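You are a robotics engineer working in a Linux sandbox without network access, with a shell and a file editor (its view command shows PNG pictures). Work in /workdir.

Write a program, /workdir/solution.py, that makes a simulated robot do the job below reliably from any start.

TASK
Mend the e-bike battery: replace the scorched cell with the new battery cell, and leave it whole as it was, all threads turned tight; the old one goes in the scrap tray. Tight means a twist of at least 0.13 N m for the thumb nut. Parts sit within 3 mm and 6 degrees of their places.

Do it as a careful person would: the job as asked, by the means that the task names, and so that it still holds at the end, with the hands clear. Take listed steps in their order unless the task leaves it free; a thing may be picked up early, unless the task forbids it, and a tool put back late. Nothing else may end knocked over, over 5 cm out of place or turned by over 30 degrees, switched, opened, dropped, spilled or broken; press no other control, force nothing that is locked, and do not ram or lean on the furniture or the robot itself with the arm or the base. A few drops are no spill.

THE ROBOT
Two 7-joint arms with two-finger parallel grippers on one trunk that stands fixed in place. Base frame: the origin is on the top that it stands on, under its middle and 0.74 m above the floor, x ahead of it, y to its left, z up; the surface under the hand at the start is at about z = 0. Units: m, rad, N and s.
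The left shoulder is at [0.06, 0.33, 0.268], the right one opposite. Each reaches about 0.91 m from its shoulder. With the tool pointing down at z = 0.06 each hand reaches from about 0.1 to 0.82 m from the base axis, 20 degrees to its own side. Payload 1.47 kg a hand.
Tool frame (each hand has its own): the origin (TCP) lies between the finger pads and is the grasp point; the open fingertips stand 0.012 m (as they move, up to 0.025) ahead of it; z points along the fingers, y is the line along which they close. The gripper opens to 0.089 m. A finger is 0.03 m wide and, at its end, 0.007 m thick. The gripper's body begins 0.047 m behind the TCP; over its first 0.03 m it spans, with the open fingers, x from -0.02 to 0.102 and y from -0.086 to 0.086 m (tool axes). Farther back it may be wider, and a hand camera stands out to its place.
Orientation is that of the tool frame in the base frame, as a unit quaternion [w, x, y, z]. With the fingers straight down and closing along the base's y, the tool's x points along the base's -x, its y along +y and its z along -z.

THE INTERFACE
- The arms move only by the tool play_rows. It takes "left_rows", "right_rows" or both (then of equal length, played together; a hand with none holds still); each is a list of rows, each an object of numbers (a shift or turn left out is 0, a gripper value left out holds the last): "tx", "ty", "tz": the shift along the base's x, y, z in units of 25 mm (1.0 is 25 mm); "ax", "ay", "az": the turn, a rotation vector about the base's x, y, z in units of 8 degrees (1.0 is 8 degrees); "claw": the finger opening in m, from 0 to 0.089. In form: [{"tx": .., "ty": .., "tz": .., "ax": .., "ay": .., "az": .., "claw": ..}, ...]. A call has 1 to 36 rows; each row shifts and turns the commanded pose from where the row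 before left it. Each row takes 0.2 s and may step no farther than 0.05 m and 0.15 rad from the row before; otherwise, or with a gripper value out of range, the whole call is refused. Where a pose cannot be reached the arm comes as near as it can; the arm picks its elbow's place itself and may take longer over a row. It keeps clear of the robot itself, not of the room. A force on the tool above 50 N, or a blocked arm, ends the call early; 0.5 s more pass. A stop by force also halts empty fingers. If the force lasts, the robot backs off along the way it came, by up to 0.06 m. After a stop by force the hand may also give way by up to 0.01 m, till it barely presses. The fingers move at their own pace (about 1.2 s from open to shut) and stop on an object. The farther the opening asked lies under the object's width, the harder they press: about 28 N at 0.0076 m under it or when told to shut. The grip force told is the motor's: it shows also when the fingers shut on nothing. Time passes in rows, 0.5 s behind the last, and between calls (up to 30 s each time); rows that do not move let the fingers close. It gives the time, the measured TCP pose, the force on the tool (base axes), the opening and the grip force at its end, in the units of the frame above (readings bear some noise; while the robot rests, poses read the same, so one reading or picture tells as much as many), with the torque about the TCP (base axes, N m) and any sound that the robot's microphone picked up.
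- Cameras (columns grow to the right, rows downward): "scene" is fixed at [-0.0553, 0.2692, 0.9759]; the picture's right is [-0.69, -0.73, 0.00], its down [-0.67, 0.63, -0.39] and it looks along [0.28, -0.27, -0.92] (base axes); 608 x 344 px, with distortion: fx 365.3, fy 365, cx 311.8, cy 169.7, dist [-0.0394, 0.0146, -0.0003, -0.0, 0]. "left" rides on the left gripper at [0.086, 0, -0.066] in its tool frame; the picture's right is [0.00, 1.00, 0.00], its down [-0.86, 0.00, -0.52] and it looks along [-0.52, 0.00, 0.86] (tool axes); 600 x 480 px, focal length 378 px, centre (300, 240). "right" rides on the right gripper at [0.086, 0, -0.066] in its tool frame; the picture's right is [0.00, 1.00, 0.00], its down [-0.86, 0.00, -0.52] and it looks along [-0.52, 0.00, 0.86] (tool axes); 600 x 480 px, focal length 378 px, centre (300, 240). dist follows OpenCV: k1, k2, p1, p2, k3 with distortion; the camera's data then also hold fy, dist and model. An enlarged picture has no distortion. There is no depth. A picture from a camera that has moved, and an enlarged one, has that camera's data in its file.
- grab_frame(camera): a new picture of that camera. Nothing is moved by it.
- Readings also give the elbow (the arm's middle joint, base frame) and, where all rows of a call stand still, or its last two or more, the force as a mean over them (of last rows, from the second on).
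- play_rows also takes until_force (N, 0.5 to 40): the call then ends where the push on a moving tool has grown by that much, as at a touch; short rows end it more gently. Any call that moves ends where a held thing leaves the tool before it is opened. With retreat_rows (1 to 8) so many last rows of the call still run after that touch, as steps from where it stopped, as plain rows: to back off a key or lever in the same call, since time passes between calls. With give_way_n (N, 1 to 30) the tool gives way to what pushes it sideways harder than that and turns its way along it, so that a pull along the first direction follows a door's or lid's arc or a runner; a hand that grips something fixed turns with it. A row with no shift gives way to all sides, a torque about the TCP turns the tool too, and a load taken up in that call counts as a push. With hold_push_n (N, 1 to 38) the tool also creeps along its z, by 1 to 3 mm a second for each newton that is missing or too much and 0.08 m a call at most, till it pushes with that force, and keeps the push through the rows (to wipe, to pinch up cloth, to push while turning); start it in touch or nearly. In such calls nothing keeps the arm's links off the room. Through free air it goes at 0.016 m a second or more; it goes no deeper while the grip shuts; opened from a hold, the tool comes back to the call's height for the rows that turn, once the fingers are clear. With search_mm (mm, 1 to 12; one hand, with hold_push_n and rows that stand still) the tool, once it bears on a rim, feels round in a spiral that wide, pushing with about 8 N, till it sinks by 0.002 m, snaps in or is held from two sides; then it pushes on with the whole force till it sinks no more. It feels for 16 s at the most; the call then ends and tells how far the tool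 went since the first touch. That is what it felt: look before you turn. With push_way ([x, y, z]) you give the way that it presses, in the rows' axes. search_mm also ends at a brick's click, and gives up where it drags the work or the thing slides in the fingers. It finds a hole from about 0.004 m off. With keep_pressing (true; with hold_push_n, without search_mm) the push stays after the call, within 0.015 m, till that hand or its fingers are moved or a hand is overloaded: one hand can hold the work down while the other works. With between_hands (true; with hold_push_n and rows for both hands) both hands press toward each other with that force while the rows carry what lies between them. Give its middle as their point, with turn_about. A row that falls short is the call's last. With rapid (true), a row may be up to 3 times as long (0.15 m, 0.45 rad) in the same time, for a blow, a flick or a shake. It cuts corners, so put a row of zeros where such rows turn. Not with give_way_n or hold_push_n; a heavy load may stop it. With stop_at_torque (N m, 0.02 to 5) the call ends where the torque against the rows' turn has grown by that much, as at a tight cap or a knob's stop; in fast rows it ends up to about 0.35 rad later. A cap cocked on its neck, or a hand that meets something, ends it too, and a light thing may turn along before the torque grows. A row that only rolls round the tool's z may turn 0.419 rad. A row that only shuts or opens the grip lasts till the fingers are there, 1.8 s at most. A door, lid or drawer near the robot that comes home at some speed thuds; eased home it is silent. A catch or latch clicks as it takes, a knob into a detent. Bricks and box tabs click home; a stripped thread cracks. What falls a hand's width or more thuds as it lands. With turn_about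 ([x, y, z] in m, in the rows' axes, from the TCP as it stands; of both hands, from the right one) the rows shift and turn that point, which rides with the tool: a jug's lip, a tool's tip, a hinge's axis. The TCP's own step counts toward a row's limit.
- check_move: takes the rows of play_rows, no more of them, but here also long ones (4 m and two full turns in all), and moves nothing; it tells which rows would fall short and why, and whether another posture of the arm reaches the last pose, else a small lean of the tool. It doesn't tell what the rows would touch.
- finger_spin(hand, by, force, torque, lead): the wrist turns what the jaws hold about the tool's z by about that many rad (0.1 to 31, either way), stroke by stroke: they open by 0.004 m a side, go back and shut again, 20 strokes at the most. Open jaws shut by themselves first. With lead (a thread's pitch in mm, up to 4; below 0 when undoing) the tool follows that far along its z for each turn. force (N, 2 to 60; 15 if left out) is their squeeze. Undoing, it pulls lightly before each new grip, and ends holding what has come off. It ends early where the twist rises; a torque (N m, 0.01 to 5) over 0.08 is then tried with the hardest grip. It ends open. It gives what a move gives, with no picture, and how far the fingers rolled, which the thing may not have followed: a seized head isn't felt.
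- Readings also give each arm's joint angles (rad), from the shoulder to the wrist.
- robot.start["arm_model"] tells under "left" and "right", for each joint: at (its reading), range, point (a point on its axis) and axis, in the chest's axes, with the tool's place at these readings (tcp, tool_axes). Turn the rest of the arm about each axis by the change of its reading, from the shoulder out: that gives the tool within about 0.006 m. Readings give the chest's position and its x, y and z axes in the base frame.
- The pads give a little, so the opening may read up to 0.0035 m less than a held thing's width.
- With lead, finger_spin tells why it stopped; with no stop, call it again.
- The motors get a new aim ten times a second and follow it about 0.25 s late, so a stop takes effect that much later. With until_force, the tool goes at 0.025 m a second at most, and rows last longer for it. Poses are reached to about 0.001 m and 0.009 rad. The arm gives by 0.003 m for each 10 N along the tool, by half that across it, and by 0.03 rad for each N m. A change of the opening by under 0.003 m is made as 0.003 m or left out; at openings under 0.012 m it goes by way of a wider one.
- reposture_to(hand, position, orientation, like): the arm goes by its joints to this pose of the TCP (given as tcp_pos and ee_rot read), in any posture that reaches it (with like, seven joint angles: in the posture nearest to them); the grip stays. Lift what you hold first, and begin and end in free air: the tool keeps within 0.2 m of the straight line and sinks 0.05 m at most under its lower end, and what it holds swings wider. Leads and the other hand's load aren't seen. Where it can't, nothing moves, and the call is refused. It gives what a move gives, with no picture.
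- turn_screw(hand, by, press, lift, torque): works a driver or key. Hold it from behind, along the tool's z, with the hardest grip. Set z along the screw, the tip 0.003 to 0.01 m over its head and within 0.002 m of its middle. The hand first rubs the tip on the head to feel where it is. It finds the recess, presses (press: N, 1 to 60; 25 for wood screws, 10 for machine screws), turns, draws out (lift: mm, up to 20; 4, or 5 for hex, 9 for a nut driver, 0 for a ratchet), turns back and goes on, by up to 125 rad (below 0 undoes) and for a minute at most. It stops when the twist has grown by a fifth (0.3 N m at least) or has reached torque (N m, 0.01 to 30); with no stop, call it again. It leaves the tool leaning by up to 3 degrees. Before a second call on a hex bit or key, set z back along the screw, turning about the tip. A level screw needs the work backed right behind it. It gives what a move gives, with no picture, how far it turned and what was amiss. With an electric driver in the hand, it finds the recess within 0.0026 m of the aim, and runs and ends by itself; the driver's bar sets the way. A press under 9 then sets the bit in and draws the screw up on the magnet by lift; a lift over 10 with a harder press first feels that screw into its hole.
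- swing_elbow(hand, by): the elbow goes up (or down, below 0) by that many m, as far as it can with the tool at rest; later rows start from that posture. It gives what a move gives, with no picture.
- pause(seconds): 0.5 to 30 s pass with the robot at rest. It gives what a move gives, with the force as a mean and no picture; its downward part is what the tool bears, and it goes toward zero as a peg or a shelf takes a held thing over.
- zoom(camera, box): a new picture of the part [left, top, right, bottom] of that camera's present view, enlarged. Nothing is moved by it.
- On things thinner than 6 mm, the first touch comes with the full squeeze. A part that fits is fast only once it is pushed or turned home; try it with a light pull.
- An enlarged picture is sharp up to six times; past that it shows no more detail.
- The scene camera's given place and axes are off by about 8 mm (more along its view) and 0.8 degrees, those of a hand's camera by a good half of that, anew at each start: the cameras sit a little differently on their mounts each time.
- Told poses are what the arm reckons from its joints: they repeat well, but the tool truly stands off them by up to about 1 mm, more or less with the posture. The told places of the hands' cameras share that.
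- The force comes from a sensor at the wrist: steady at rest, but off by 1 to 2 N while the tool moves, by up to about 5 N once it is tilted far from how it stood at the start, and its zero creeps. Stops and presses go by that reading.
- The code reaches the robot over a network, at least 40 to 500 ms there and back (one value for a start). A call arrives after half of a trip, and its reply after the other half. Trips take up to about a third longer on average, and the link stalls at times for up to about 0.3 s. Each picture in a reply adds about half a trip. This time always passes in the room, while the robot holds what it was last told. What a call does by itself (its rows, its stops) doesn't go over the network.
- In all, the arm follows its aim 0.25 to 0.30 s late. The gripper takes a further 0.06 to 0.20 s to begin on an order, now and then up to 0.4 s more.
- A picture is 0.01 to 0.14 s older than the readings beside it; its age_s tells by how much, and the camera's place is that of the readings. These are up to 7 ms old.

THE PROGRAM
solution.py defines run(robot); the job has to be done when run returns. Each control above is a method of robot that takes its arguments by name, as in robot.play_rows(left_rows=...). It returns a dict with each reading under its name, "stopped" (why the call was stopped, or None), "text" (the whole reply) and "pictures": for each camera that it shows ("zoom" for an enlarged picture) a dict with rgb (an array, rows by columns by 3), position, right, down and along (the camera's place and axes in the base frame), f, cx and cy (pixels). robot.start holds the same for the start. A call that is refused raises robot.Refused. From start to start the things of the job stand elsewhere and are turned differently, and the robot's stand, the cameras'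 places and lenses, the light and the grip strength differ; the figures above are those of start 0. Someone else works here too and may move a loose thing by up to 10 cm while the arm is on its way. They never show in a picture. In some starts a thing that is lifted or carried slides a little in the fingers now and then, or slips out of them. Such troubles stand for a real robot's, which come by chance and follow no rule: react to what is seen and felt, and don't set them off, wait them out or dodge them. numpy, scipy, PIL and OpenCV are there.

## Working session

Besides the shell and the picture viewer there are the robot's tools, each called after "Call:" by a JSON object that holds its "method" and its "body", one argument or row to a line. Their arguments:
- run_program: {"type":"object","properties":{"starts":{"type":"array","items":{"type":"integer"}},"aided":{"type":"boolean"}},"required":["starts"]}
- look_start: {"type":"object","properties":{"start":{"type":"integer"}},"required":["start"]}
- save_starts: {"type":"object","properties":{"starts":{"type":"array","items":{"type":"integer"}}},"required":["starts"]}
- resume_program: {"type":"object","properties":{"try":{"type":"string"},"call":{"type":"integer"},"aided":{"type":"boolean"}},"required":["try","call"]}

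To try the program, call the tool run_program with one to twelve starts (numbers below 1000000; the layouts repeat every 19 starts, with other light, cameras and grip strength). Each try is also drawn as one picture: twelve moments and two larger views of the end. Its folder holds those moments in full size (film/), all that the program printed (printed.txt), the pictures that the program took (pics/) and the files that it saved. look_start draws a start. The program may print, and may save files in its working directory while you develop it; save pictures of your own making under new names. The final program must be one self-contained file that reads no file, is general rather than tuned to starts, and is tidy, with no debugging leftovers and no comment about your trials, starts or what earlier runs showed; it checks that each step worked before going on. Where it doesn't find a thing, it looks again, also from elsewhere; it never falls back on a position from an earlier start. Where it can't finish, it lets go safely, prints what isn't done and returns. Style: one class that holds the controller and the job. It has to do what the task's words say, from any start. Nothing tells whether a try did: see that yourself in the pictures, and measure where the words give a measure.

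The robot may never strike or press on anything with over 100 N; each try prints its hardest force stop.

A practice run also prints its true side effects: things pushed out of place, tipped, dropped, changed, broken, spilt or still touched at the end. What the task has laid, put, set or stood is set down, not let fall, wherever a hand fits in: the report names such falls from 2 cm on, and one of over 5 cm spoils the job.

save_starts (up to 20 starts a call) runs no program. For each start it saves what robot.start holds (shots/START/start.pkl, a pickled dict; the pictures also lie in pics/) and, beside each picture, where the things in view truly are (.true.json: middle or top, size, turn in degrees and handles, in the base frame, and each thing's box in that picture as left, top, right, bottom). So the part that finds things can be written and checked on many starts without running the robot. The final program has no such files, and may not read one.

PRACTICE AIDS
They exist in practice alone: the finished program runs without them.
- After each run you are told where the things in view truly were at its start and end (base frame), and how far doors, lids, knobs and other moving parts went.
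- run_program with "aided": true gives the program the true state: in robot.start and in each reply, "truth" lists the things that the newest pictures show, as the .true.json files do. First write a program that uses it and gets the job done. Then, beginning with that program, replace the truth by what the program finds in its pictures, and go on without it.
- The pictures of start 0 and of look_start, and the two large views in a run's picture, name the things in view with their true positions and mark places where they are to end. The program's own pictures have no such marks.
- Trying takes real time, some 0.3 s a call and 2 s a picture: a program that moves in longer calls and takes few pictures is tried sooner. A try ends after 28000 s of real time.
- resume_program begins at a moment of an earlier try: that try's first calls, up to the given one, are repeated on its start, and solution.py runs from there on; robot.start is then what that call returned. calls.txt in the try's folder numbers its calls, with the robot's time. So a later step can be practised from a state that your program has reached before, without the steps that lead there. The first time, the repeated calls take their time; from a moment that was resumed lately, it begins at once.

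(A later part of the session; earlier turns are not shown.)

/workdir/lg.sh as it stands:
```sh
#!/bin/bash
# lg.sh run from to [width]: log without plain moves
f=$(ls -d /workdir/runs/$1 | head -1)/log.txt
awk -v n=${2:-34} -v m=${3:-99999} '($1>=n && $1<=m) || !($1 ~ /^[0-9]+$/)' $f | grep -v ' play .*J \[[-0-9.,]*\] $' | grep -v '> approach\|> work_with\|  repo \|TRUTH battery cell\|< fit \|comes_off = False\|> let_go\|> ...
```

```bash
cd /workdir && awk '$1>=312 && $1<=336' runs/025_start16/log.txt | grep -v TRUTH | sed 's/  */ /g' | cut -c1-420; echo; awk '$1>=316 && $1<=363' runs/025_start1/log.txt | grep -v "TRUTH battery cell" | sed 's/  */ /g' | cut -c1-330
```

```text
 312 683.9 play 8 {'stop_at_torque': 0.1} aim [ 0.2748 -0.1072 0.1145 -223.9538 0. ] at [0.2749, -0.107, 0.1146] w 0.0196 g 27.8 F [0.8, 0.8, -0.5] J [0.7,-0.4,0.1,2.8,0.1,0.7,-1.4] !! stopped in row 2 (right hand): the torque grew by the amount asked; the commanded pose is now the measured one
 313 686.6 play 5 aim [ 0.2748 -0.1072 0.1145 -43.9538 0. ] at [0.2749, -0.1071, 0.1144] w 0.0204 g 27.6 F [0.5, 0.2, -0.3] J [0.7,-0.4,0.1,2.8,0.1,0.7,-1.6] 
 314 694.4 play 36 {'stop_at_torque': 0.24} aim [ 0.2748 -0.1072 0.1145 -103.9538 0. ] at [0.2749, -0.1067, 0.1143] w 0.02 g 27.8 F [0.5, 0.6, -0.3] J [0.6,-0.4,0.2,2.8,0.1,0.7,-1.1] !! stopped in row 20 (right hand): the torque grew by the amount asked; the commanded pose is now the measured one
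 315 695.6 play 1 aim [ 0.2749 -0.1067 0.1143 -74.8857 -0.1606] at [0.2749, -0.1067, 0.1143] w 0.04 g 0.1 F [0.3, 0.2, -0.3] J [0.6,-0.4,0.2,2.8,0.1,0.7,-1.1] 
 316 696.5 play 1 aim [ 0.2749 -0.1067 0.1543 -74.8857 -0.1606] at [0.2752, -0.1064, 0.1545] w 0.04 g 0.2 F [0.6, 0.6, -0.3] J [0.6,-0.5,0.2,2.7,0.1,0.9,-1.1] 
 316 696.5 > put_on cover
 316 696.5 > work_with right
 316 696.5 > pick cover
 317 698.1 play 1 aim [ 0.2749 -0.1067 0.1543 -74.8857 -0.1606] at [0.2753, -0.1064, 0.1544] w 0.0888 g 0.0 F [0.4, 0.2, -0.3] J [0.6,-0.5,0.2,2.7,0.1,0.9,-1.1] 
 317 698.1 > approach ~ [cover]
 319 701.7 play 14 aim [ 0.4486 -0.4436 0.18 -75.0408 0. ] at [0.4491, -0.4436, 0.1806] w 0.0888 g 0.1 F [0.3, 0.4, -0.5] J [0.2,-0.2,-0.5,2.4,-0.1,0.9,-2.0] 
 319 701.7 < approach = [[ 0.4486 -0.4436 0.18 -75.0408 0. ], [ 0.4202 -0.3374 0.18 -75.0408 0. ], [ 0.4202 -0.3374 0.07 -75.0408 0. ], [ 0.4202 -0.3374 0.092 -75.0408 0. ]] 
 319 701.7 > find cover
 320 701.7 < fit cover [<view 320>] [ 0.4482 -0.4454 0.046 -76. 0. ] = [[ 0.4483 -0.4448 0.046 -75.1127 0. ], 0] 
 320 701.7 < fit cover [<view 320>] [ 0.4162 -0.3454 0.046 -72. 0. ] = [[ 0.4203 -0.3395 0.046 -75.111 0. ], 0.9701] 
 320 701.7 < fit cover [<view 320>] [ 0.4226 -0.3481 0.046 -75.1127 0. ] = [[ 0.4203 -0.3395 0.046 -75.1111 0. ], 0.9701] 
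 320 701.7 < fit cover [<view 320>] [ 0.4203 -0.3395 0.046 -75.111 0. ] = [[ 0.4203 -0.3395 0.046 -75.111 0. ], 0.9701] 
 320 701.7 < spot cover [<view 320>] [ 0.4202 -0.3374 0.046 -75.0408 0. ] 0.14 = [ 0.4203 -0.3395 0.046 -75.1111 0. ] (1.0s)
 320 701.7 > work_with right
 321 704.3 play 3 aim [ 0.4203 -0.3395 0.18 -75.1111 0. ] at [0.4205, -0.3393, 0.1791] w 0.0888 g 0.1 F [0.5, 0.3, -0.3] J [0.3,-0.3,-0.3,2.5,-0.1,1.0,-1.8] 
 322 704.3 < fit cover [<view 322>] [ 0.4203 -0.3395 0.046 -75.1111 0. ] = [[ 0.4201 -0.3377 0.046 -75.0488 0. ], 0.9744] 
 323 706.5 play 2 aim [ 0.4203 -0.3395 0.106 -75.1111 0. ] at [0.4214, -0.3392, 0.1067] w 0.0888 g 0.1 F [0.8, 0.4, -0.3] J [0.3,-0.2,-0.4,2.6,-0.1,0.7,-1.8] 
 324 708.7 play 8 {'until_force': 4} aim [ 0.4203 -0.3395 0.07 -75.1111 0. ] at [0.4213, -0.3394, 0.0703] w 0.0888 g 0.1 F [0.3, 0.3, -0.3] J [0.3,-0.1,-0.4,2.6,-0.0,0.6,-1.8] 
 325 711.1 play 1 aim [ 0.4203 -0.3395 0.07 -75.1111 0. ] at [0.4216, -0.3389, 0.0704] w 0.056 g 27.3 F [-0.6, 0.0, 0.7] J [0.3,-0.1,-0.4,2.6,-0.0,0.6,-1.8] 
 326 712.8 play 5 {'until_force': 38} aim [ 0.4203 -0.3395 0.092 -75.1111 0. ] at [0.4222, -0.3389, 0.0933] w 0.056 g 26.9 F [0.3, 0.1, -2.2] J [0.3,-0.1,-0.4,2.6,-0.1,0.6,-1.8] 
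 327 713.6 play 1 aim [ 0.4203 -0.3395 0.092 -75.1111 0. ] at [0.4219, -0.339, 0.0928] w 0.056 g 27.1 F [0.3, 0.1, -2.2] J [0.3,-0.1,-0.4,2.6,-0.1,0.6,-1.8] 
 327 713.6 < pick = True (1.3s)
 327 713.6 > seat [[[ 0.2747 0.0301 0.184 -90.005 0. ], [ 0.2747 0.0301 0.084 -90.005 0. ]]] 0.0045
 327 713.6 > approach [[[ 0.2747 0.0301 0.184 -90.005 0. ], [ 0.2747 0.0301 0.084 -90.005 0. ]]] [base, row, first stud, second stud, new cell, bar, ..] 0.089
 329 719.0 play 23 aim [ 0.2747 0.0301 0.184 -90.005 0. ] at [0.2857, 0.0193, 0.1889] w 0.0616 g 27.2 F [14.6, -30.2, 11.9] J [0.7,-0.1,0.3,2.3,0.0,1.0,-0.6] 
 330 720.1 paus 0 {'seconds': 0.5} aim [ 0.2747 0.0301 0.184 -90.005 0. ] at [0.2858, 0.0197, 0.1891] w 0.0616 g 27.6 F [14.9, -29.4, 11.8] J [0.7,-0.1,0.3,2.3,0.0,1.0,-0.6] 
 330 720.1 < approach RAISED the right arm fell short
 330 720.1 < seat RAISED the right arm fell short
 330 720.1 < put_on RAISED the right arm fell short
 330 720.1 > recover
 330 720.1 > put_aside
 330 720.1 > put ~
 330 720.1 > approach ~ [] 0.089
 332 725.5 play 23 aim [ 0.42 -0.34 0.09 -74.9577 0. ] at [0.4236, -0.3383, 0.0964] w 0.056 g 26.3 F [-0.8, 3.7, 10.0] J [0.3,-0.1,-0.3,2.6,-0.1,0.7,-1.8] 
 333 726.6 paus 0 {'seconds': 0.5} aim [ 0.42 -0.34 0.09 -74.9577 0. ] at [0.4236, -0.3385, 0.0963] w 0.056 g 27.7 F [-0.7, 3.4, 9.9] J [0.3,-0.1,-0.3,2.6,-0.1,0.7,-1.8] 
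 333 726.6 < approach RAISED the right arm fell short
 333 726.6 < put RAISED the right arm fell short
 333 726.6 < put_aside RAISED the right arm fell short
 333 726.6 < recover RAISED the right arm fell short
 333 726.6 > recover
 333 726.6 > put_aside
 333 726.6 > put ~
 333 726.6 > approach ~ [] 0.089
 335 728.4 play 5 aim [ 0.42 -0.34 0.09 -74.9577 0. ] at [0.4236, -0.3386, 0.0963] w 0.056 g 26.8 F [-0.8, 3.3, 9.5] J [0.3,-0.1,-0.3,2.6,-0.1,0.7,-1.8] 
 336 729.5 paus 0 {'seconds': 0.5} aim [ 0.42 -0.34 0.09 -74.9577 0. ] at [0.4236, -0.3386, 0.0963] w 0.056 g 27.3 F [-0.8, 3.1, 9.4] J [0.3,-0.1,-0.3,2.6,-0.1,0.7,-1.8] 
 336 729.5 < approach RAISED the right arm fell short
 336 729.5 < put RAISED the right arm fell short
 336 729.5 < put_aside RAISED the right arm fell short
 336 729.5 < recover RAISED the right arm fell short
 336 729.5 > recover
 336 729.5 > put_aside
 336 729.5 > put ~
 336 729.5 > approach ~ [] 0.089

 317 679.2 play 9 aim [ 0.1497 -0.0067 0.18 -90.0534 0. ] at [0.1495, -0.0065, 0.1798] w 0.0888 g 0.1 F [0.7, 0.0, 0.2] J [0.7,-0.5,0.6,2.6,0.3,1.0,-0.5] 
 317 679.2 < approach = [[ 0.1497 -0.0067 0.18 -90.0534 0. ], [ 0.1498 0.1033 0.18 -90.0534 0. ], [ 0.1498 0.1033 0.07 -90.0534 0. ], [ 0.1498 0.1033 0.092 -90.0534 0. ]] 
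 317 679.2 > find cover
 318 679.2 < fit cover [<view 318>] [ 0.1458 0.0273 0.046 -84. 0. ] = [[ 0.1501 -0.0357 0.046 -93.3908 0. ], 0.05172] 
 318 679.2 < fit cover [<view 318>] [ 0.1298 0.1313 0.046 -80. 0. ] = [[ 0.1505 0.1401 0.046 -90.2006 0. ], 0] 
 318 679.2 < fit cover [<view 318>] [ 0.156 0.0641 0.046 -93.3908 0. ] = [[ 0.1502 0.0636 0.046 -90.2346 0. ], 0] 
 318 679.2 < fit cover [<view 318>] [ 0.1503 0.1001 0.046 -90.2006 0. ] = [[ 0.1505 0.1007 0.046 -90.2804 0. ], 0.8596] 
 318 679.2 < spot cover [<view 318>] [ 0.1498 0.1033 0.046 -90.0534 0. ] 0.14 = [ 0.1505 0.1007 0.046 -90.2804 0. ] (1.0s)
 318 679.2 > work_with right
 319 681.6 play 3 aim [ 0.1505 0.1007 0.18 -90.2804 0. ] at [0.1511, 0.1012, 0.1807] w 0.0888 g 0.1 F [0.7, -0.4, 0.1] J [0.6,-0.1,0.8,2.2,0.0,1.0,-0.2] 
 320 681.6 TRUTH thumb nut [0.275, -0.107, 0.094] -30.0 0
 320 681.6 < fit cover [<view 320>] [ 0.1505 0.1007 0.046 -90.2804 0. ] = [[ 0.1497 0.1034 0.046 -90.0327 0. ], 0.808] 
 321 682.8 play 2 aim [ 0.1505 0.1007 0.106 -90.2804 0. ] at [0.1508, 0.1003, 0.1061] w 0.0888 g 0.1 F [0.5, -0.3, 0.6] J [0.6,0.1,0.8,2.3,-0.1,0.7,-0.1] 
 322 685.0 play 8 {'until_force': 4} aim [ 0.1505 0.1007 0.07 -90.2804 0. ] at [0.1504, 0.0998, 0.0693] w 0.0888 g 0.2 F [0.3, -0.2, 0.6] J [0.6,0.2,0.7,2.3,-0.2,0.6,-0.0] 
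 323 687.1 play 1 aim [ 0.1505 0.1007 0.07 -90.2804 0. ] at [0.1503, 0.0998, 0.0695] w 0.0562 g 27.8 F [0.4, -0.2, 0.6] J [0.6,0.2,0.7,2.3,-0.2,0.6,-0.0] 
 324 688.7 play 5 {'until_force': 38} aim [ 0.1505 0.1007 0.092 -90.2804 0. ] at [0.1506, 0.1002, 0.0919] w 0.0559 g 26.1 F [0.5, 0.0, -1.1] J [0.6,0.2,0.8,2.3,-0.2,0.7,-0.1] 
 325 689.5 play 1 aim [ 0.1505 0.1007 0.092 -90.2804 0. ] at [0.1506, 0.0998, 0.0915] w 0.0559 g 26.2 F [0.3, -0.1, -1.5] J [0.6,0.2,0.8,2.3,-0.2,0.7,-0.1] 
 325 689.5 < pick = True (1.2s)
 325 689.5 > seat [[[ 0.2749 0.031 0.184 -90.503 0. ], [ 0.2749 0.031 0.084 -90.503 0. ]]] 0.0045
 325 689.5 > approach [[[ 0.2749 0.031 0.184 -90.503 0. ], [ 0.2749 0.031 0.084 -90.503 0. ]]] [base, row, first stud, second stud, new cell, bar, ..] 0.089
 327 692.6 play 12 aim [ 0.2749 0.031 0.184 -90.503 0. ] at [0.2749, 0.0302, 0.1835] w 0.0559 g 26.8 F [0.5, -0.3, -1.1] J [0.4,-0.1,0.6,2.3,0.1,1.0,-0.6] 
 327 692.6 < approach = [[ 0.2749 0.031 0.184 -90.503 0. ], [ 0.2749 0.031 0.084 -90.503 0. ]] 
 329 693.5 play 1 aim [ 0.2749 0.031 0.1834 -90.503 0. ] at [0.2748, 0.0302, 0.1835] w 0.0559 g 26.8 F [0.5, -0.3, -1.1] J [0.4,-0.1,0.6,2.3,0.1,1.0,-0.6] 
 330 698.6 play 30 {'until_force': 3.0} aim [ 0.2749 0.031 0.066 -90.503 0. ] at [0.2746, 0.0311, 0.1046] w 0.0559 g 26.8 F [1.0, -0.1, -0.6] J [0.4,0.0,0.6,2.4,-0.0,0.7,-0.5] !! stopped in row 23 (right hand): the force on the tool changed by as much as was asked; the commanded pose now lies on the row's line, as far along as t
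 330 698.6 < touch_down [ 0.2749 0.031 0.084 -90.503 0. ] = 0.0206 
 331 705.6 play 3 {'hold_push_n': 8, 'search_mm': 5, 'push_way': [0, 0, -1]} aim [ 0.2746 0.0311 0.1046 -90.3242 0.0813] at [0.2749, 0.0315, 0.0947] w 0.0559 g 26.6 F [1.3, 0.8, -3.1] J [0.4,0.1,0.6,2.4,-0.0,0.7,-0.5] !! the right tool went since the first touch: [0.0, -0.0002, -0.0014] | heard: snap | stopped in row 3 (right ha
 332 708.0 play 9 aim [ 0.2749 0.0315 0.184 -90.1612 0.2426] at [0.2748, 0.0316, 0.1843] w 0.0559 g 26.8 F [0.5, -0.1, -1.6] J [0.4,-0.1,0.6,2.3,0.1,1.0,-0.6] !! heard: pop
 332 708.0 < seat RAISED the cover does not go into its seat
 332 708.0 < put_on RAISED the cover does not go into its seat
 332 708.0 > recover
 332 708.0 > put_aside
 332 708.0 > put ~
 332 708.0 > approach ~ [] 0.089
 334 711.1 play 12 aim [ 0.39 0.07 0.09 -89.9764 0. ] at [0.3901, 0.07, 0.09] w 0.0559 g 26.9 F [0.7, -0.1, -1.2] J [0.4,0.4,0.5,2.0,-0.2,0.8,-0.5] 
 334 711.1 < approach = [[ 0.39 0.07 0.09 -89.9764 0. ], [ 0.39 0.07 0.07 -89.9764 0. ], [ 0.39 0.07 0.15 -89.9764 0. ], [ 0.39 0.07 0.07 -89.9764 0. ]] 
 335 712.5 play 10 {'until_force': 3.0} aim [ 0.39 0.07 0.052 -89.9764 0. ] at [0.3898, 0.0702, 0.0809] w 0.0559 g 26.4 F [0.4, -0.4, -1.1] J [0.4,0.4,0.5,2.0,-0.3,0.8,-0.5] !! stopped in row 4 (right hand): the force on the tool changed by as much as was asked; the commanded pose now lies on the row's line, as far along as the 
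 335 712.5 < touch_down [ 0.39 0.07 0.07 -89.9764 0. ] = 0.0109 
 336 713.7 play 8 {'until_force': 8} aim [ 0.39 0.07 0.052 -89.9764 0. ] at [0.3902, 0.0711, 0.0808] w 0.0559 g 26.3 F [0.3, -0.1, -0.1] J [0.4,0.4,0.5,2.0,-0.3,0.8,-0.5] !! stopped in row 3 (right hand): the force on the tool changed by as much as was asked; the commanded pose now lies on the row's line, as far along as the too
 336 713.7 < touch_down [ 0.39 0.07 0.07 -89.9764 0. ] 8 = 0.0108 
 336 713.7 > let_go
 337 715.1 play 1 aim [ 0.3902 0.0711 0.0808 -89.8379 0.1621] at [0.3901, 0.0703, 0.0806] w 0.0884 g 0.0 F [0.6, -0.5, 0.6] J [0.4,0.4,0.5,2.0,-0.3,0.8,-0.5] 
 338 716.3 play 3 aim [ 0.3902 0.0708 0.1908 -89.8379 0.1621] at [0.3893, 0.0696, 0.1901] w 0.0884 g 0.0 F [0.4, -0.5, -0.3] J [0.4,0.2,0.5,1.9,-0.1,1.0,-0.6] 
 338 716.3 < put = True 
 338 716.3 > find cover
 339 716.3 TRUTH thumb nut [0.275, 0.167, 0.094] -19.0 0
 339 716.3 TRUTH thumb nut [0.275, -0.107, 0.094] -30.0 0
 339 716.3 TRUTH battery cover [0.39, 0.068, 0.046] -90.0 0
 339 716.3 < fit cover [<view 339>] [ 0.3902 0.0112 0.046 -92. 0. ] = [[ 0.3894 0.01 0.046 -90.1431 0. ], 0] 
 339 716.3 < fit cover [<view 339>] [ 0.3942 0.1192 0.046 -92. 0. ] = [[ 0.3896 0.1149 0.046 -90.142 0. ], 0] 
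 339 716.3 < fit cover [<view 339>] [ 0.5062 0.0232 0.046 -100. 0. ] = [[ 0.5174 0.0411 0.046 -99.4341 0. ], 0.04286] 
 339 716.3 < fit cover [<view 339>] [ 0.3895 0.075 0.046 -90.1431 0. ] = [[ 0.3895 0.0721 0.046 -90.1363 0. ], 0.9856] 
 339 716.3 < fit cover [<view 339>] [ 0.3895 0.0749 0.046 -90.142 0. ] = [[ 0.3895 0.0721 0.046 -90.1363 0. ], 0.9856] 
 339 716.3 < fit cover [<view 339>] [ 0.5337 0.1398 0.046 -99.4341 0. ] = [[ 0.5408 0.1192 0.046 -99.3597 0. ], 0.01765] 
 339 716.3 < spot cover [<view 339>] [ 0.3902 0.0712 0.0568 -89.8379 0. ] 0.14 = [ 0.3895 0.0721 0.046 -90.1363 0. ] (1.1s)
 339 716.3 > work_with right
 339 716.3 > put_on cover
 339 716.3 > work_with right
 339 716.3 > pick cover
 340 718.4 play 1 aim [ 0.3895 0.07 0.1903 -89.8979 -0.0591] at [0.3897, 0.07, 0.1904] w 0.0884 g 0.1 F [0.3, -0.1, 0.4] J [0.4,0.2,0.5,1.9,-0.1,1.0,-0.6] 
 340 718.4 > approach ~ [cover]
 342 720.3 play 6 aim [ 0.3895 0.0721 0.27 -90.1363 0. ] at [0.3901, 0.0715, 0.2705] w 0.0884 g 0.0 F [0.9, -0.3, 0.3] J [0.4,0.2,0.5,1.7,-0.1,1.3,-0.6] 
 342 720.3 < approach = [[ 0.3895 0.0721 0.27 -90.1363 0. ], [ 0.3895 0.0721 0.18 -90.1363 0. ], [ 0.3895 0.0721 0.07 -90.1363 0. ], [ 0.3895 0.0721 0.092 -90.1363 0. ]] 
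 342 720.3 > find cover
 343 720.3 TRUTH thumb nut [0.275, 0.167, 0.094] -19.0 0
 343 720.3 TRUTH thumb nut [0.275, -0.107, 0.094] -30.0 0
 343 720.3 < fit cover [<view 343>] [ 0.3895 0.0241 0.046 -92. 0. ] = [[ 0.3891 0.0255 0.046 -90.1865 0. ], 0] 
 343 720.3 < fit cover [<view 343>] [ 0.3855 0.1321 0.046 -88. 0. ] = [[ 0.3894 0.1279 0.046 -90.1836 0. ], 0] 
 343 720.3 < fit cover [<view 343>] [ 0.5255 0.0401 0.046 -96. 0. ] = [[ 0.5365 0.0413 0.046 -95.5107 0. ], 0.02034] 
 343 720.3 < fit cover [<view 343>] [ 0.3892 0.0705 0.046 -90.1865 0. ] = [[ 0.3892 0.0715 0.046 -90.1837 0. ], 0.9786] 
 343 720.3 < fit cover [<view 343>] [ 0.3892 0.0729 0.046 -90.1836 0. ] = [[ 0.3892 0.0715 0.046 -90.1837 0. ], 0.9786] 
 343 720.3 < fit cover [<view 343>] [ 0.5461 0.1409 0.046 -95.5107 0. ] = [[ 0.5571 0.1329 0.046 -101.5314 0. ], 0.03982] 
 343 720.3 < spot cover [<view 343>] [ 0.3895 0.0721 0.046 -90.1363 0. ] 0.14 = [ 0.3892 0.0715 0.046 -90.1837 0. ] (1.3s)
 343 720.3 > work_with right
 344 723.0 play 3 aim [ 0.3892 0.0715 0.18 -90.1837 0. ] at [0.3893, 0.0715, 0.1802] w 0.0884 g 0.1 F [0.5, -0.4, 0.2] J [0.4,0.2,0.5,1.9,-0.1,1.0,-0.6] 
 345 723.0 TRUTH thumb nut [0.275, 0.167, 0.094] -19.0 0
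 345 723.0 TRUTH thumb nut [0.275, -0.107, 0.094] -30.0 0
 345 723.0 < fit cover [<view 345>] [ 0.3892 0.0715 0.046 -90.1837 0. ] = [[ 0.3895 0.073 0.046 -90.1376 0. ], 0.9819] 
 346 724.2 play 2 aim [ 0.3892 0.0715 0.106 -90.1837 0. ] at [0.3899, 0.0709, 0.1064] w 0.0884 g 0.0 F [0.9, 0.0, 0.3] J [0.4,0.3,0.5,2.0,-0.2,0.8,-0.5] 
 347 726.4 play 8 {'until_force': 4} aim [ 0.3892 0.0715 0.07 -90.1837 0. ] at [0.3887, 0.0705, 0.0703] w 0.0884 g 0.1 F [0.7, -0.3, 0.2] J [0.4,0.4,0.5,2.0,-0.3,0.7,-0.5] 
 348 728.7 play 1 aim [ 0.3892 0.0715 0.07 -90.1837 0. ] at [0.3889, 0.0705, 0.0706] w 0.0559 g 27.8 F [0.5, -0.2, 0.6] J [0.4,0.4,0.5,2.0,-0.3,0.7,-0.5] 
 349 730.3 play 5 {'until_force': 38} aim [ 0.3892 0.0715 0.092 -90.1837 0. ] at [0.3888, 0.0707, 0.0919] w 0.0559 g 27.6 F [0.6, -0.5, -1.8] J [0.4,0.4,0.5,2.0,-0.2,0.8,-0.5] 
 350 731.1 play 1 aim [ 0.3892 0.0715 0.092 -90.1837 0. ] at [0.3888, 0.0707, 0.0923] w 0.0559 g 27.6 F [0.4, -0.4, -1.9] J [0.4,0.4,0.5,2.0,-0.2,0.8,-0.5] 
 350 731.1 < pick = True (1.6s)
 350 731.1 > seat [[[ 0.2749 0.031 0.184 -90.503 0. ], [ 0.2749 0.031 0.084 -90.503 0. ]]] 0.0045
 350 731.1 > approach [[[ 0.2749 0.031 0.184 -90.503 0. ], [ 0.2749 0.031 0.084 -90.503 0. ]]] [base, row, first stud, second stud, new cell, bar, ..] 0.089
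 352 734.2 play 12 aim [ 0.2749 0.031 0.184 -90.503 0. ] at [0.2756, 0.0301, 0.184] w 0.0559 g 27.5 F [0.9, -0.1, -1.9] J [0.4,-0.1,0.6,2.3,0.1,1.0,-0.6] 
 352 734.2 < approach = [[ 0.2749 0.031 0.184 -90.503 0. ], [ 0.2749 0.031 0.084 -90.503 0. ]] 
 354 735.2 play 1 aim [ 0.2749 0.031 0.1842 -90.503 0. ] at [0.274, 0.0307, 0.1846] w 0.0559 g 26.8 F [0.5, 0.0, -1.7] J [0.4,-0.1,0.6,2.3,0.1,1.0,-0.6] 
 355 740.8 play 30 {'until_force': 3.0} aim [ 0.2749 0.031 0.066 -90.503 0. ] at [0.2741, 0.0319, 0.0942] w 0.0559 g 27.5 F [0.3, 1.1, -1.4] J [0.4,0.1,0.6,2.4,-0.1,0.7,-0.5] !! stopped in row 25 (right hand): the force on the tool changed by as much as was asked; the commanded pose now lies on the row's line, as far along as th
 355 740.8 < touch_down [ 0.2749 0.031 0.084 -90.503 0. ] = 0.0102 
 356 758.4 play 3 {'hold_push_n': 8, 'search_mm': 5, 'push_way': [0, 0, -1]} aim [ 0.2741 0.0319 0.0942 -90.6483 0.0009] at [0.2749, 0.0336, 0.0842] w 0.0562 g 28.0 F [-1.6, -13.9, 11.3] J [0.4,0.1,0.6,2.4,-0.1,0.7,-0.5] !! the right tool went since the first touch: [0.0001, 0.0016, -0.0014]
 357 759.5 paus 0 {'seconds': 0.5} aim [ 0.2741 0.0319 0.0942 -90.6483 0.0009] at [0.2749, 0.0336, 0.0842] w 0.0562 g 28.1 F [-1.6, -13.8, 11.2] J [0.4,0.1,0.6,2.4,-0.1,0.7,-0.5] 
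 357 759.5 < seat = [[ 0.2749 0.031 0.184 -90.503 0. ], [ 0.2749 0.031 0.084 -90.503 0. ]] 
 358 762.2 play 10 {'until_force': 33} aim [ 0.2749 0.0336 0.0542 -91.135 -0.1653] at [0.275, 0.0396, 0.0697] w 0.0559 g 28.1 F [-0.2, -2.6, 4.6] J [0.4,0.2,0.6,2.4,-0.1,0.6,-0.4] !! heard: snap | stopped in row 10 (right hand): the force on the tool changed by as much as was asked; the commanded pose now lies on the row's line,
 358 762.2 > let_go
 359 764.0 play 1 aim [ 0.275 0.0396 0.0697 -90.6478 0.7289] at [0.2749, 0.0396, 0.0698] w 0.0888 g 0.0 F [0.7, 0.1, 0.2] J [0.4,0.2,0.6,2.4,-0.1,0.6,-0.4] 
 360 765.2 play 3 aim [ 0.275 0.0382 0.1797 -90.6478 0.7289] at [0.2743, 0.038, 0.1799] w 0.0888 g 0.1 F [0.4, 0.1, 0.1] J [0.4,-0.1,0.6,2.3,0.1,0.9,-0.6] 
 360 765.2 > approach [[[ 0.38 -0.33 0.36 -180. 0. ]]]
 362 769.3 play 17 aim [ 0.38 -0.33 0.36 -180. 0. ] at [0.3807, -0.3296, 0.3597] w 0.0888 g 0.0 F [0.6, -0.2, 0.2] J [-0.1,-0.5,0.1,2.1,0.0,1.5,-0.0] 
 362 769.3 < approach = [[ 0.38 -0.33 0.36 -180. 0. ]] 
 363 770.3 repo 0 {'position': [0.38, -0.33, 0.38], 'like': [0, -0.5, 0, 2.1, 0, 1.5, 0]} aim [ 0.38 -0.33 0.36 -180. 0. ] at [0.3799, -0.33, 0.3801] w 0.0888 g 0.1 F [0.8, -0.1, 0.0] J [0.0,-0.5,0.0,2.1,0.0,1.6,0.0] 
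 363 770.3 END real 1084 s lens [-0.0036 -0.0033 0.0009 0.001 -0.0026 -0.0047]
```

View /workdir/runs/025_start16/film.png

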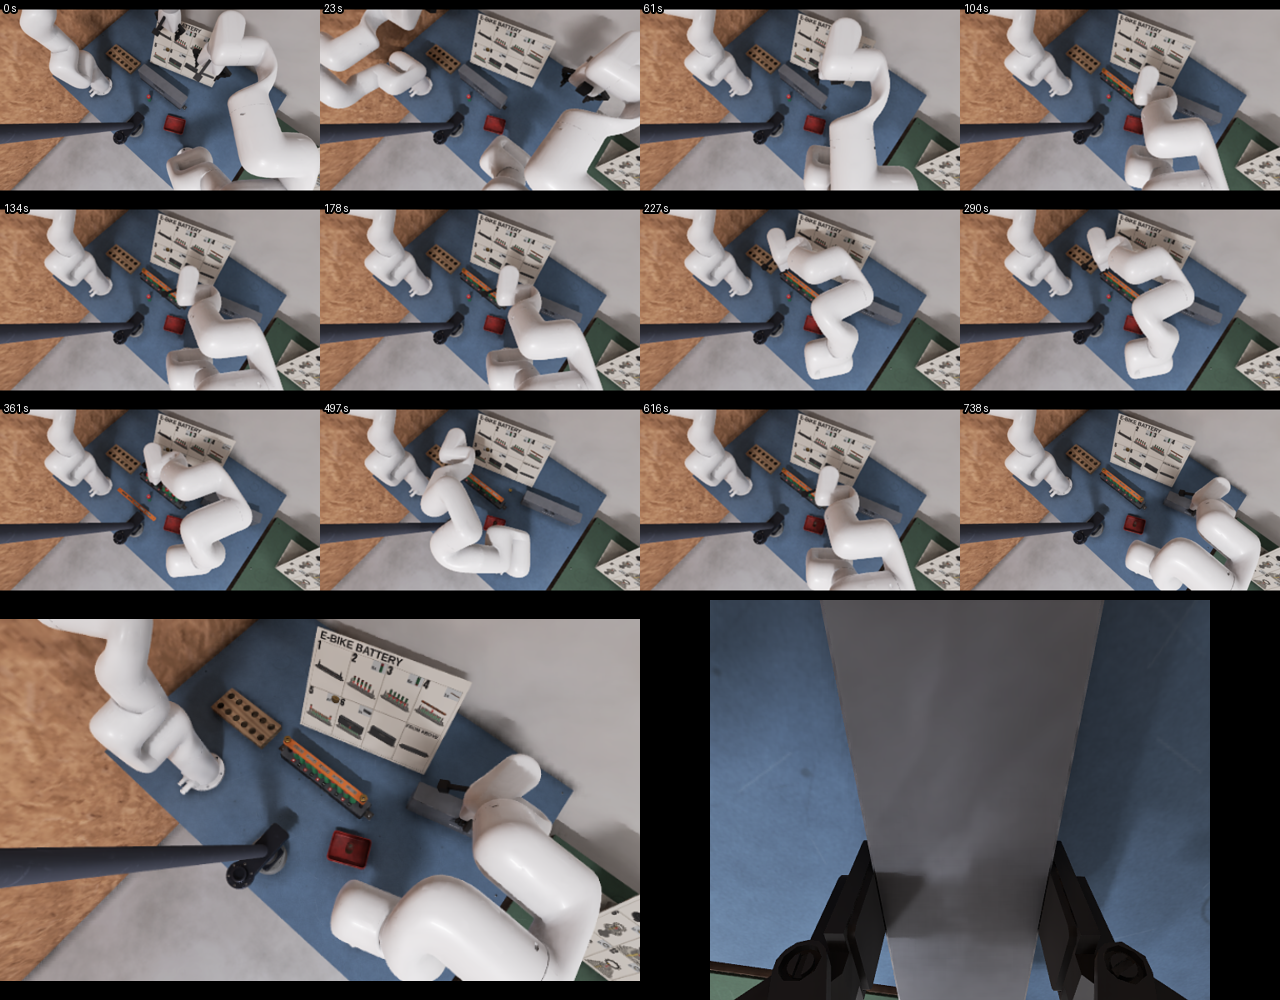

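```bash
cd /workdir && cat rep.py; ./lg.sh 025_start17 205 240 300; echo; ./lg.sh 025_start14 150 242 260
```

```text
"""offline access to recorded runs"""
import sys,pickle,glob,os; sys.path.insert(0,'/workdir')
import numpy as np, cv2
from devsol import *
def path(r):
    return r if os.path.isdir(str(r)) else sorted(glob.glob('/workdir/runs/%s*'%r))[0]
def records(r):
    with open(path(r)+'/rec.pkl','rb') as f:
        while True:
            try: yield pickle.load(f)
            except (EOFError,pickle.UnpicklingError): return
class Fake:
    Refused=ValueError
    def __init__(s,start): s.start=start
def load(r,only=None):
    """mender with calibration, dict of views by call number, truth"""
    it=records(r); S=next(it); m=BatteryMender(Fake(S)); m.carve=lambda v:None
    V={}; shots=[m.snapshot(h,S['pictures'][h]) for h in LENS_PLACE]; n0={'left':0,'right':0}
    for n,(name,a,rep) in enumerate(it,1):
        if isinstance(rep,str): continue
        if 'left_tcp_pos' in rep: m.reading=rep
        if name=='grab_frame':
            h=a['camera']; survey=n0[h]<len(LOOKOUTS[h]); n0[h]+=1
            if survey or only is None or n in only:
                v=m.snapshot(h,rep['pictures'][h]); v['n']=n; v['truth']={t['name']:t for t in rep.get('truth',[])}; V[n]=v
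                if survey: shots.append(v)
    for h in LENS_PLACE: m.calibrate([s for s in shots if s['hand']==h])
    for v in list(V.values())+shots[:2]: m.develop(v)
    m.shots=shots
    return m,V
def draw(m,v,items=(),colour=None,gain=1):
    im=v['rgb'][...,::-1].copy() if colour is None else cv2.cvtColor((m.mask(v,colour)*255).astype(np.uint8),cv2.COLOR_GRAY2BGR)
    for name,at in items:
        for corners,sign in m.outlines(name):
            cv2.polylines(im,[(cv2.convexHull(m.project(v,placed(corners,at)).astype(np.float32))*16).clip(-1e6,1e6).astype(np.int32)],True,(0,0,255),1,cv2.LINE_AA,4)
    cv2.putText(im,str(v.get('n','')),(5,20),0,0.6,(0,255,255),2)
    return im
def mont(ims,cols=3,scale=1,out='/workdir/tmp/a.png'):
    ims=[cv2.resize(i,None,fx=scale,fy=scale,interpolation=cv2.INTER_AREA if scale<1 else cv2.INTER_CUBIC) for i in ims]
    while len(ims)%cols: ims.append(np.zeros_like(ims[0]))
    cv2.imwrite(out,np.vstack([np.hstack(ims[i:i+cols]) for i in range(0,len(ims),cols)]))
class Stop(BaseException): pass
class Replay:
    """answers calls from a recording; check_move is answered by a stub when the order differs"""
    Refused=ValueError
    def __init__(s,r,upto=10**9):
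        s.it=records(r); s.start=next(s.it); s.n=0; s.upto=upto; s.pending=None
    def __getattr__(s,name):
        def f(**a):
            while True:
                rec=s.pending or next(s.it,None); s.pending=None
                if rec is None or s.n>=s.upto: raise Stop()
                if name=='check_move' and rec[0]!=name: s.pending=rec; return {'text':'every row is in reach'}
                s.n+=1
                if rec[0]=='check_move' and name!='check_move': continue
                if rec[0]!=name: print('diverged at',s.n,rec[0],name); raise Stop()
                if isinstance(rec[2],str): raise ValueError(rec[2])
                return rec[2]
        return f
def replay(r,upto=10**9):
    m=Dev(Replay(r,upto),'/workdir/tmp/log.txt')
    try: m.run()
    except Stop: pass
    return m
def hmap(m,marks=(),sc=3):
    im=cv2.applyColorMap((np.clip(m.ground()/0.3,0,1)**.5*255).astype(np.uint8),cv2.COLORMAP_JET)
    for name,p in marks: im[m.footprint(name,p)]=255
    return cv2.resize(im[::-1,::-1],None,fx=sc,fy=sc,interpolation=cv2.INTER_NEAREST)
 209 437.3 > seat [[[0.2747 0.0304 0.1414 -90.3162 0.2238], [0.2747 0.0304 0.1061 -90.3162 0.2238]]] 0.003
 211 442.6 < approach = [[0.2747 0.0304 0.1414 -90.3162 0.2238], [0.2747 0.0304 0.1061 -90.3162 0.2238]] 
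 212 442.6 > measure_bar <view 212>
 214 446.8 play 14 {'until_force': 3.0} aim [0.2747 0.0301 0.088 -90.3162 -0.2736] at [0.2751, 0.0305, 0.106] w 0.0239 g 28.6 F [-1.0, -0.6, 0.4] J [0.7,0.0,0.3,2.4,-0.0,0.7,-0.5] !! stopped in row 12: touch
 214 446.8 < touch_down [0.2747 0.0301 0.106 -90.3162 -0.2736] = 2.836e-05 
 216 449.4 > put_on second nut
 216 449.4 > pick second nut
 219 453.6 < approach = [[0.1701 0.1185 0.1075 -133.7919 0.], [0.1701 0.1185 0.0675 -133.7919 0.], [0.1701 0.1185 0.0275 -133.7919 0.], [0.1701 0.1185 0.0275 -43.7919 0.], [0.1701 0.1185 0.0495 -43.7919 0.]] 
 220 453.6 < spot second nut [<view 220>] [0.1701 0.1185 0.006 -180. 0.] 0.14 = [0.1704 0.1183 0.006 -180. 0.] 
 229 466.2 > screw_on second nut
 229 466.2 > seat ~ 0.007
 231 468.9 play 12 aim [0.2747 0.1674 0.1545 -23.3472 0.] at [0.2593, 0.16, 0.1442] w 0.0 g 22.6 F [0.1, 0.2, -0.2] J [0.4,0.4,0.8,1.9,-0.4,1.0,-1.3] !! stopped in row 10: the held thing left the tool; the commanded pose is now the measured one
 231 468.9 < approach RAISED the second nut slipped out of the fingers
 231 468.9 < seat RAISED the second nut slipped out of the fingers
 231 468.9 < screw_on RAISED the second nut slipped out of the fingers
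 231 468.9 < put_on RAISED the second nut slipped out of the fingers
 231 468.9 > recover
 234 471.5 < spot second nut [<view 234>] [0.2592 0.1601 0.1227 -26.3506 0.3014] 0.14 = [0.325 0.0335 0.006 0. 0.] 
 234 471.5 > put_on second nut
 234 471.5 > pick second nut
 236 478.1 < approach = [[0.38 -0.33 0.36 -180. 0.]] 
 238 480.3 < pick = False 
 238 480.3 < put_on RAISED there is no way to the second nut
 238 480.3 > recover
 240 482.5 > put_on second nut
 240 482.5 > pick second nut

 151 371.8 < approach = [[0.3244 0.0308 0.19 -179.9415 0.]] 
 152 371.8 < inspect_row = ~ 
 152 371.8 > scrap_old_cell
 155 377.3 < approach = [[0.3762 0.0016 0.2 -133.6308 0.]] 
 156 377.3 < spot tray [<view 156>] [0.3762 0.0016 0.013 -90.8232 0.] 0.14 = [0.3742 0.003 0.013 -90.5512 0.] 
 156 377.3 > fetch old cell 0
 156 377.3 > pick old cell ~ None
 159 383.1 < approach = [[0.2744 0.0427 0.158 -89.9415 0.], [0.2744 0.0427 0.118 -89.9415 0.], [0.2744 0.0427 0.078 -89.9415 0.], [0.2744 0.0427 0.1 -89.9415 0.]] 
 166 392.8 > put ~ [tray]
 168 396.7 < approach = [[0.3742 0.003 0.109 -133.3435 0.], [0.3742 0.003 0.074 -133.3435 0.], [0.3742 0.003 0.154 -133.3435 0.], [0.3742 0.003 0.074 -133.3435 0.]] 
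 169 399.7 play 14 {'until_force': 3.0} aim [0.3742 0.003 0.056 -133.3435 0.] at [0.3749, 0.0026, 0.0736] w 0.0206 g 28.0 F [-0.2, 0.0, 0.7] J [0.4,0.2,0.4,2.3,-0.2,0.7,0.1] !! stopped in row 11: touch
 169 399.7 < touch_down [0.3742 0.003 0.074 -133.3435 0.] = -0.0004 
 174 406.5 < approach = [[0.3742 0.003 0.2 -133.3435 0.]] 
 175 406.5 < spot tray [<view 175>] [0.3742 0.003 0.013 -90.5512 0.] 0.14 = [0.3745 0.0027 0.013 -90.6011 0.] 
 175 406.5 > fit_new_cell
 175 406.5 > fetch new cell 0
 175 406.5 > pick new cell ~ None
 178 412.5 < approach = [[0.1538 0.2247 0.15 -174.6019 0.], [0.1538 0.2247 0.11 -174.6019 0.], [0.1538 0.2247 0.07 -174.6019 0.], [0.1538 0.2247 0.07 -84.6019 0.], [0.1538 0.2247 0.092 -84.6019 0.]] 
 179 412.5 < spot new cell [<view 179>] [0.1538 0.2247 0.035 -180. 0.] 0.14 = [0.1525 0.2255 0.035 -180. 0.] 
 188 426.7 > seat ~ 0.008
 190 430.9 < approach = [[0.2749 0.0427 0.163 -89.9415 0.], [0.2749 0.0427 0.078 -89.9415 0.]] 
 193 437.8 play 26 {'until_force': 3.0} aim [0.2749 0.0427 0.06 -89.9415 0.] at [0.2754, 0.0426, 0.0782] w 0.0206 g 28.1 F [-0.4, -0.1, 0.4] J [0.1,0.2,1.0,2.4,-0.3,0.7,-0.3] !! stopped in row 23: touch
 193 437.8 < touch_down [0.2749 0.0427 0.078 -89.9415 0.] = 0.0002 
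 195 440.4 > cell_in_seat new cell
 195 440.4 > inspect_row
 197 444.9 < approach = [[0.3244 0.0308 0.19 -179.9415 0.]] 
 198 444.9 < inspect_row = ~ 
 198 444.9 < cell_in_seat = [0.2749 0.0427 0.047 -89.9415 0.] 
 198 444.9 > put_on bar
 198 444.9 > pick bar
 200 449.3 < approach = [[0.38 -0.33 0.36 -180. 0.]] 
 204 456.3 < approach = [[0.3222 -0.3974 0.1374 -104.8873 0.], [0.3505 -0.2911 0.1374 -104.8873 0.], [0.3505 -0.2911 0.0274 -104.8873 0.], [0.3505 -0.2911 0.0494 -104.8873 0.]] 
 205 456.3 < spot bar [<view 205>] [0.3505 -0.2911 0.0043 -104.8873 0.] 0.14 = [0.3498 -0.2909 0.0043 -104.8897 0.] 
 210 464.5 < pick RAISED the fingers missed the bar
 210 464.5 < put_on RAISED the fingers missed the bar
 210 464.5 > recover
 212 467.3 > put_on bar
 212 467.3 > pick bar
 215 471.1 < approach = [[0.3216 -0.3972 0.1374 -104.8897 0.], [0.3498 -0.2909 0.1374 -104.8897 0.], [0.3498 -0.2909 0.0274 -104.8897 0.], [0.3498 -0.2909 0.0494 -104.8897 0.]] 
 216 471.1 TRUTH contact rail [0.263, -0.308, 0.005] -104.0 0
 216 471.1 < spot bar [<view 216>] [0.3498 -0.2909 0.0043 -104.8897 0.] 0.14 = [0.2635 -0.3087 0.0043 -104.0887 0.] (0.8s)
 218 475.5 < approach = [[0.2635 -0.3087 0.2275 -104.0887 0.], [0.2635 -0.3087 0.1374 -104.0887 0.], [0.2635 -0.3087 0.0274 -104.0887 0.], [0.2635 -0.3087 0.0494 -104.0887 0.]] 
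 219 475.5 < spot bar [<view 219>] [0.2635 -0.3087 0.0043 -104.0887 0.] 0.14 = None (0.8s)
 221 480.9 < approach = [[0.38 -0.3 0.36 -174.6442 0.]] 
 222 480.9 < spot bar [<view 222>] [0.2635 -0.3087 0.0043 -104.0887 0.] 0.3 0.4 = [0.2607 -0.3099 0.0043 -104.0724 0.] (1.3s)
 224 486.9 < approach = [[0.2607 -0.3099 0.2275 -104.0724 0.], [0.2607 -0.3099 0.1374 -104.0724 0.], [0.2607 -0.3099 0.0274 -104.0724 0.], [0.2607 -0.3099 0.0494 -104.0724 0.]] 
 225 486.9 < spot bar [<view 225>] [0.2607 -0.3099 0.0043 -104.0724 0.] 0.14 = None (0.8s)
 227 492.3 < approach = [[0.38 -0.3 0.36 -174.6442 0.]] 
 228 492.3 < spot bar [<view 228>] [0.2607 -0.3099 0.0043 -104.0724 0.] 0.3 0.4 = [0.2606 -0.3099 0.0043 -104.1777 0.] (1.2s)
 230 498.1 < approach = [[0.2606 -0.3099 0.2275 -104.1777 0.], [0.2606 -0.3099 0.1374 -104.1777 0.], [0.2606 -0.3099 0.0274 -104.1777 0.], [0.2606 -0.3099 0.0494 -104.1777 0.]] 
 231 498.1 < spot bar [<view 231>] [0.2606 -0.3099 0.0043 -104.1777 0.] 0.14 = None (0.8s)
 233 503.4 < approach = [[0.38 -0.3 0.36 -174.6442 0.]] 
 234 503.4 < spot bar [<view 234>] [0.2606 -0.3099 0.0043 -104.1777 0.] 0.3 0.4 = [0.2604 -0.3096 0.0043 -104.2383 0.] (1.2s)
 236 509.1 < approach = [[0.2604 -0.3096 0.2275 -104.2383 0.], [0.2604 -0.3096 0.1374 -104.2383 0.], [0.2604 -0.3096 0.0274 -104.2383 0.], [0.2604 -0.3096 0.0494 -104.2383 0.]] 
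 237 509.1 < spot bar [<view 237>] [0.2604 -0.3096 0.0043 -104.2383 0.] 0.14 = None (0.8s)
 239 514.5 < approach = [[0.38 -0.3 0.36 -174.6442 0.]] 
 240 514.5 < spot bar [<view 240>] [0.2604 -0.3096 0.0043 -104.2383 0.] 0.3 0.4 = [0.2606 -0.3096 0.0043 -104.2325 0.] (1.3s)
 240 514.5 < pick RAISED the bar does not stay in sight
 240 514.5 < put_on RAISED the bar does not stay in sight
 240 514.5 > recover
 242 518.7 > put_on bar
 242 518.7 > pick bar
```

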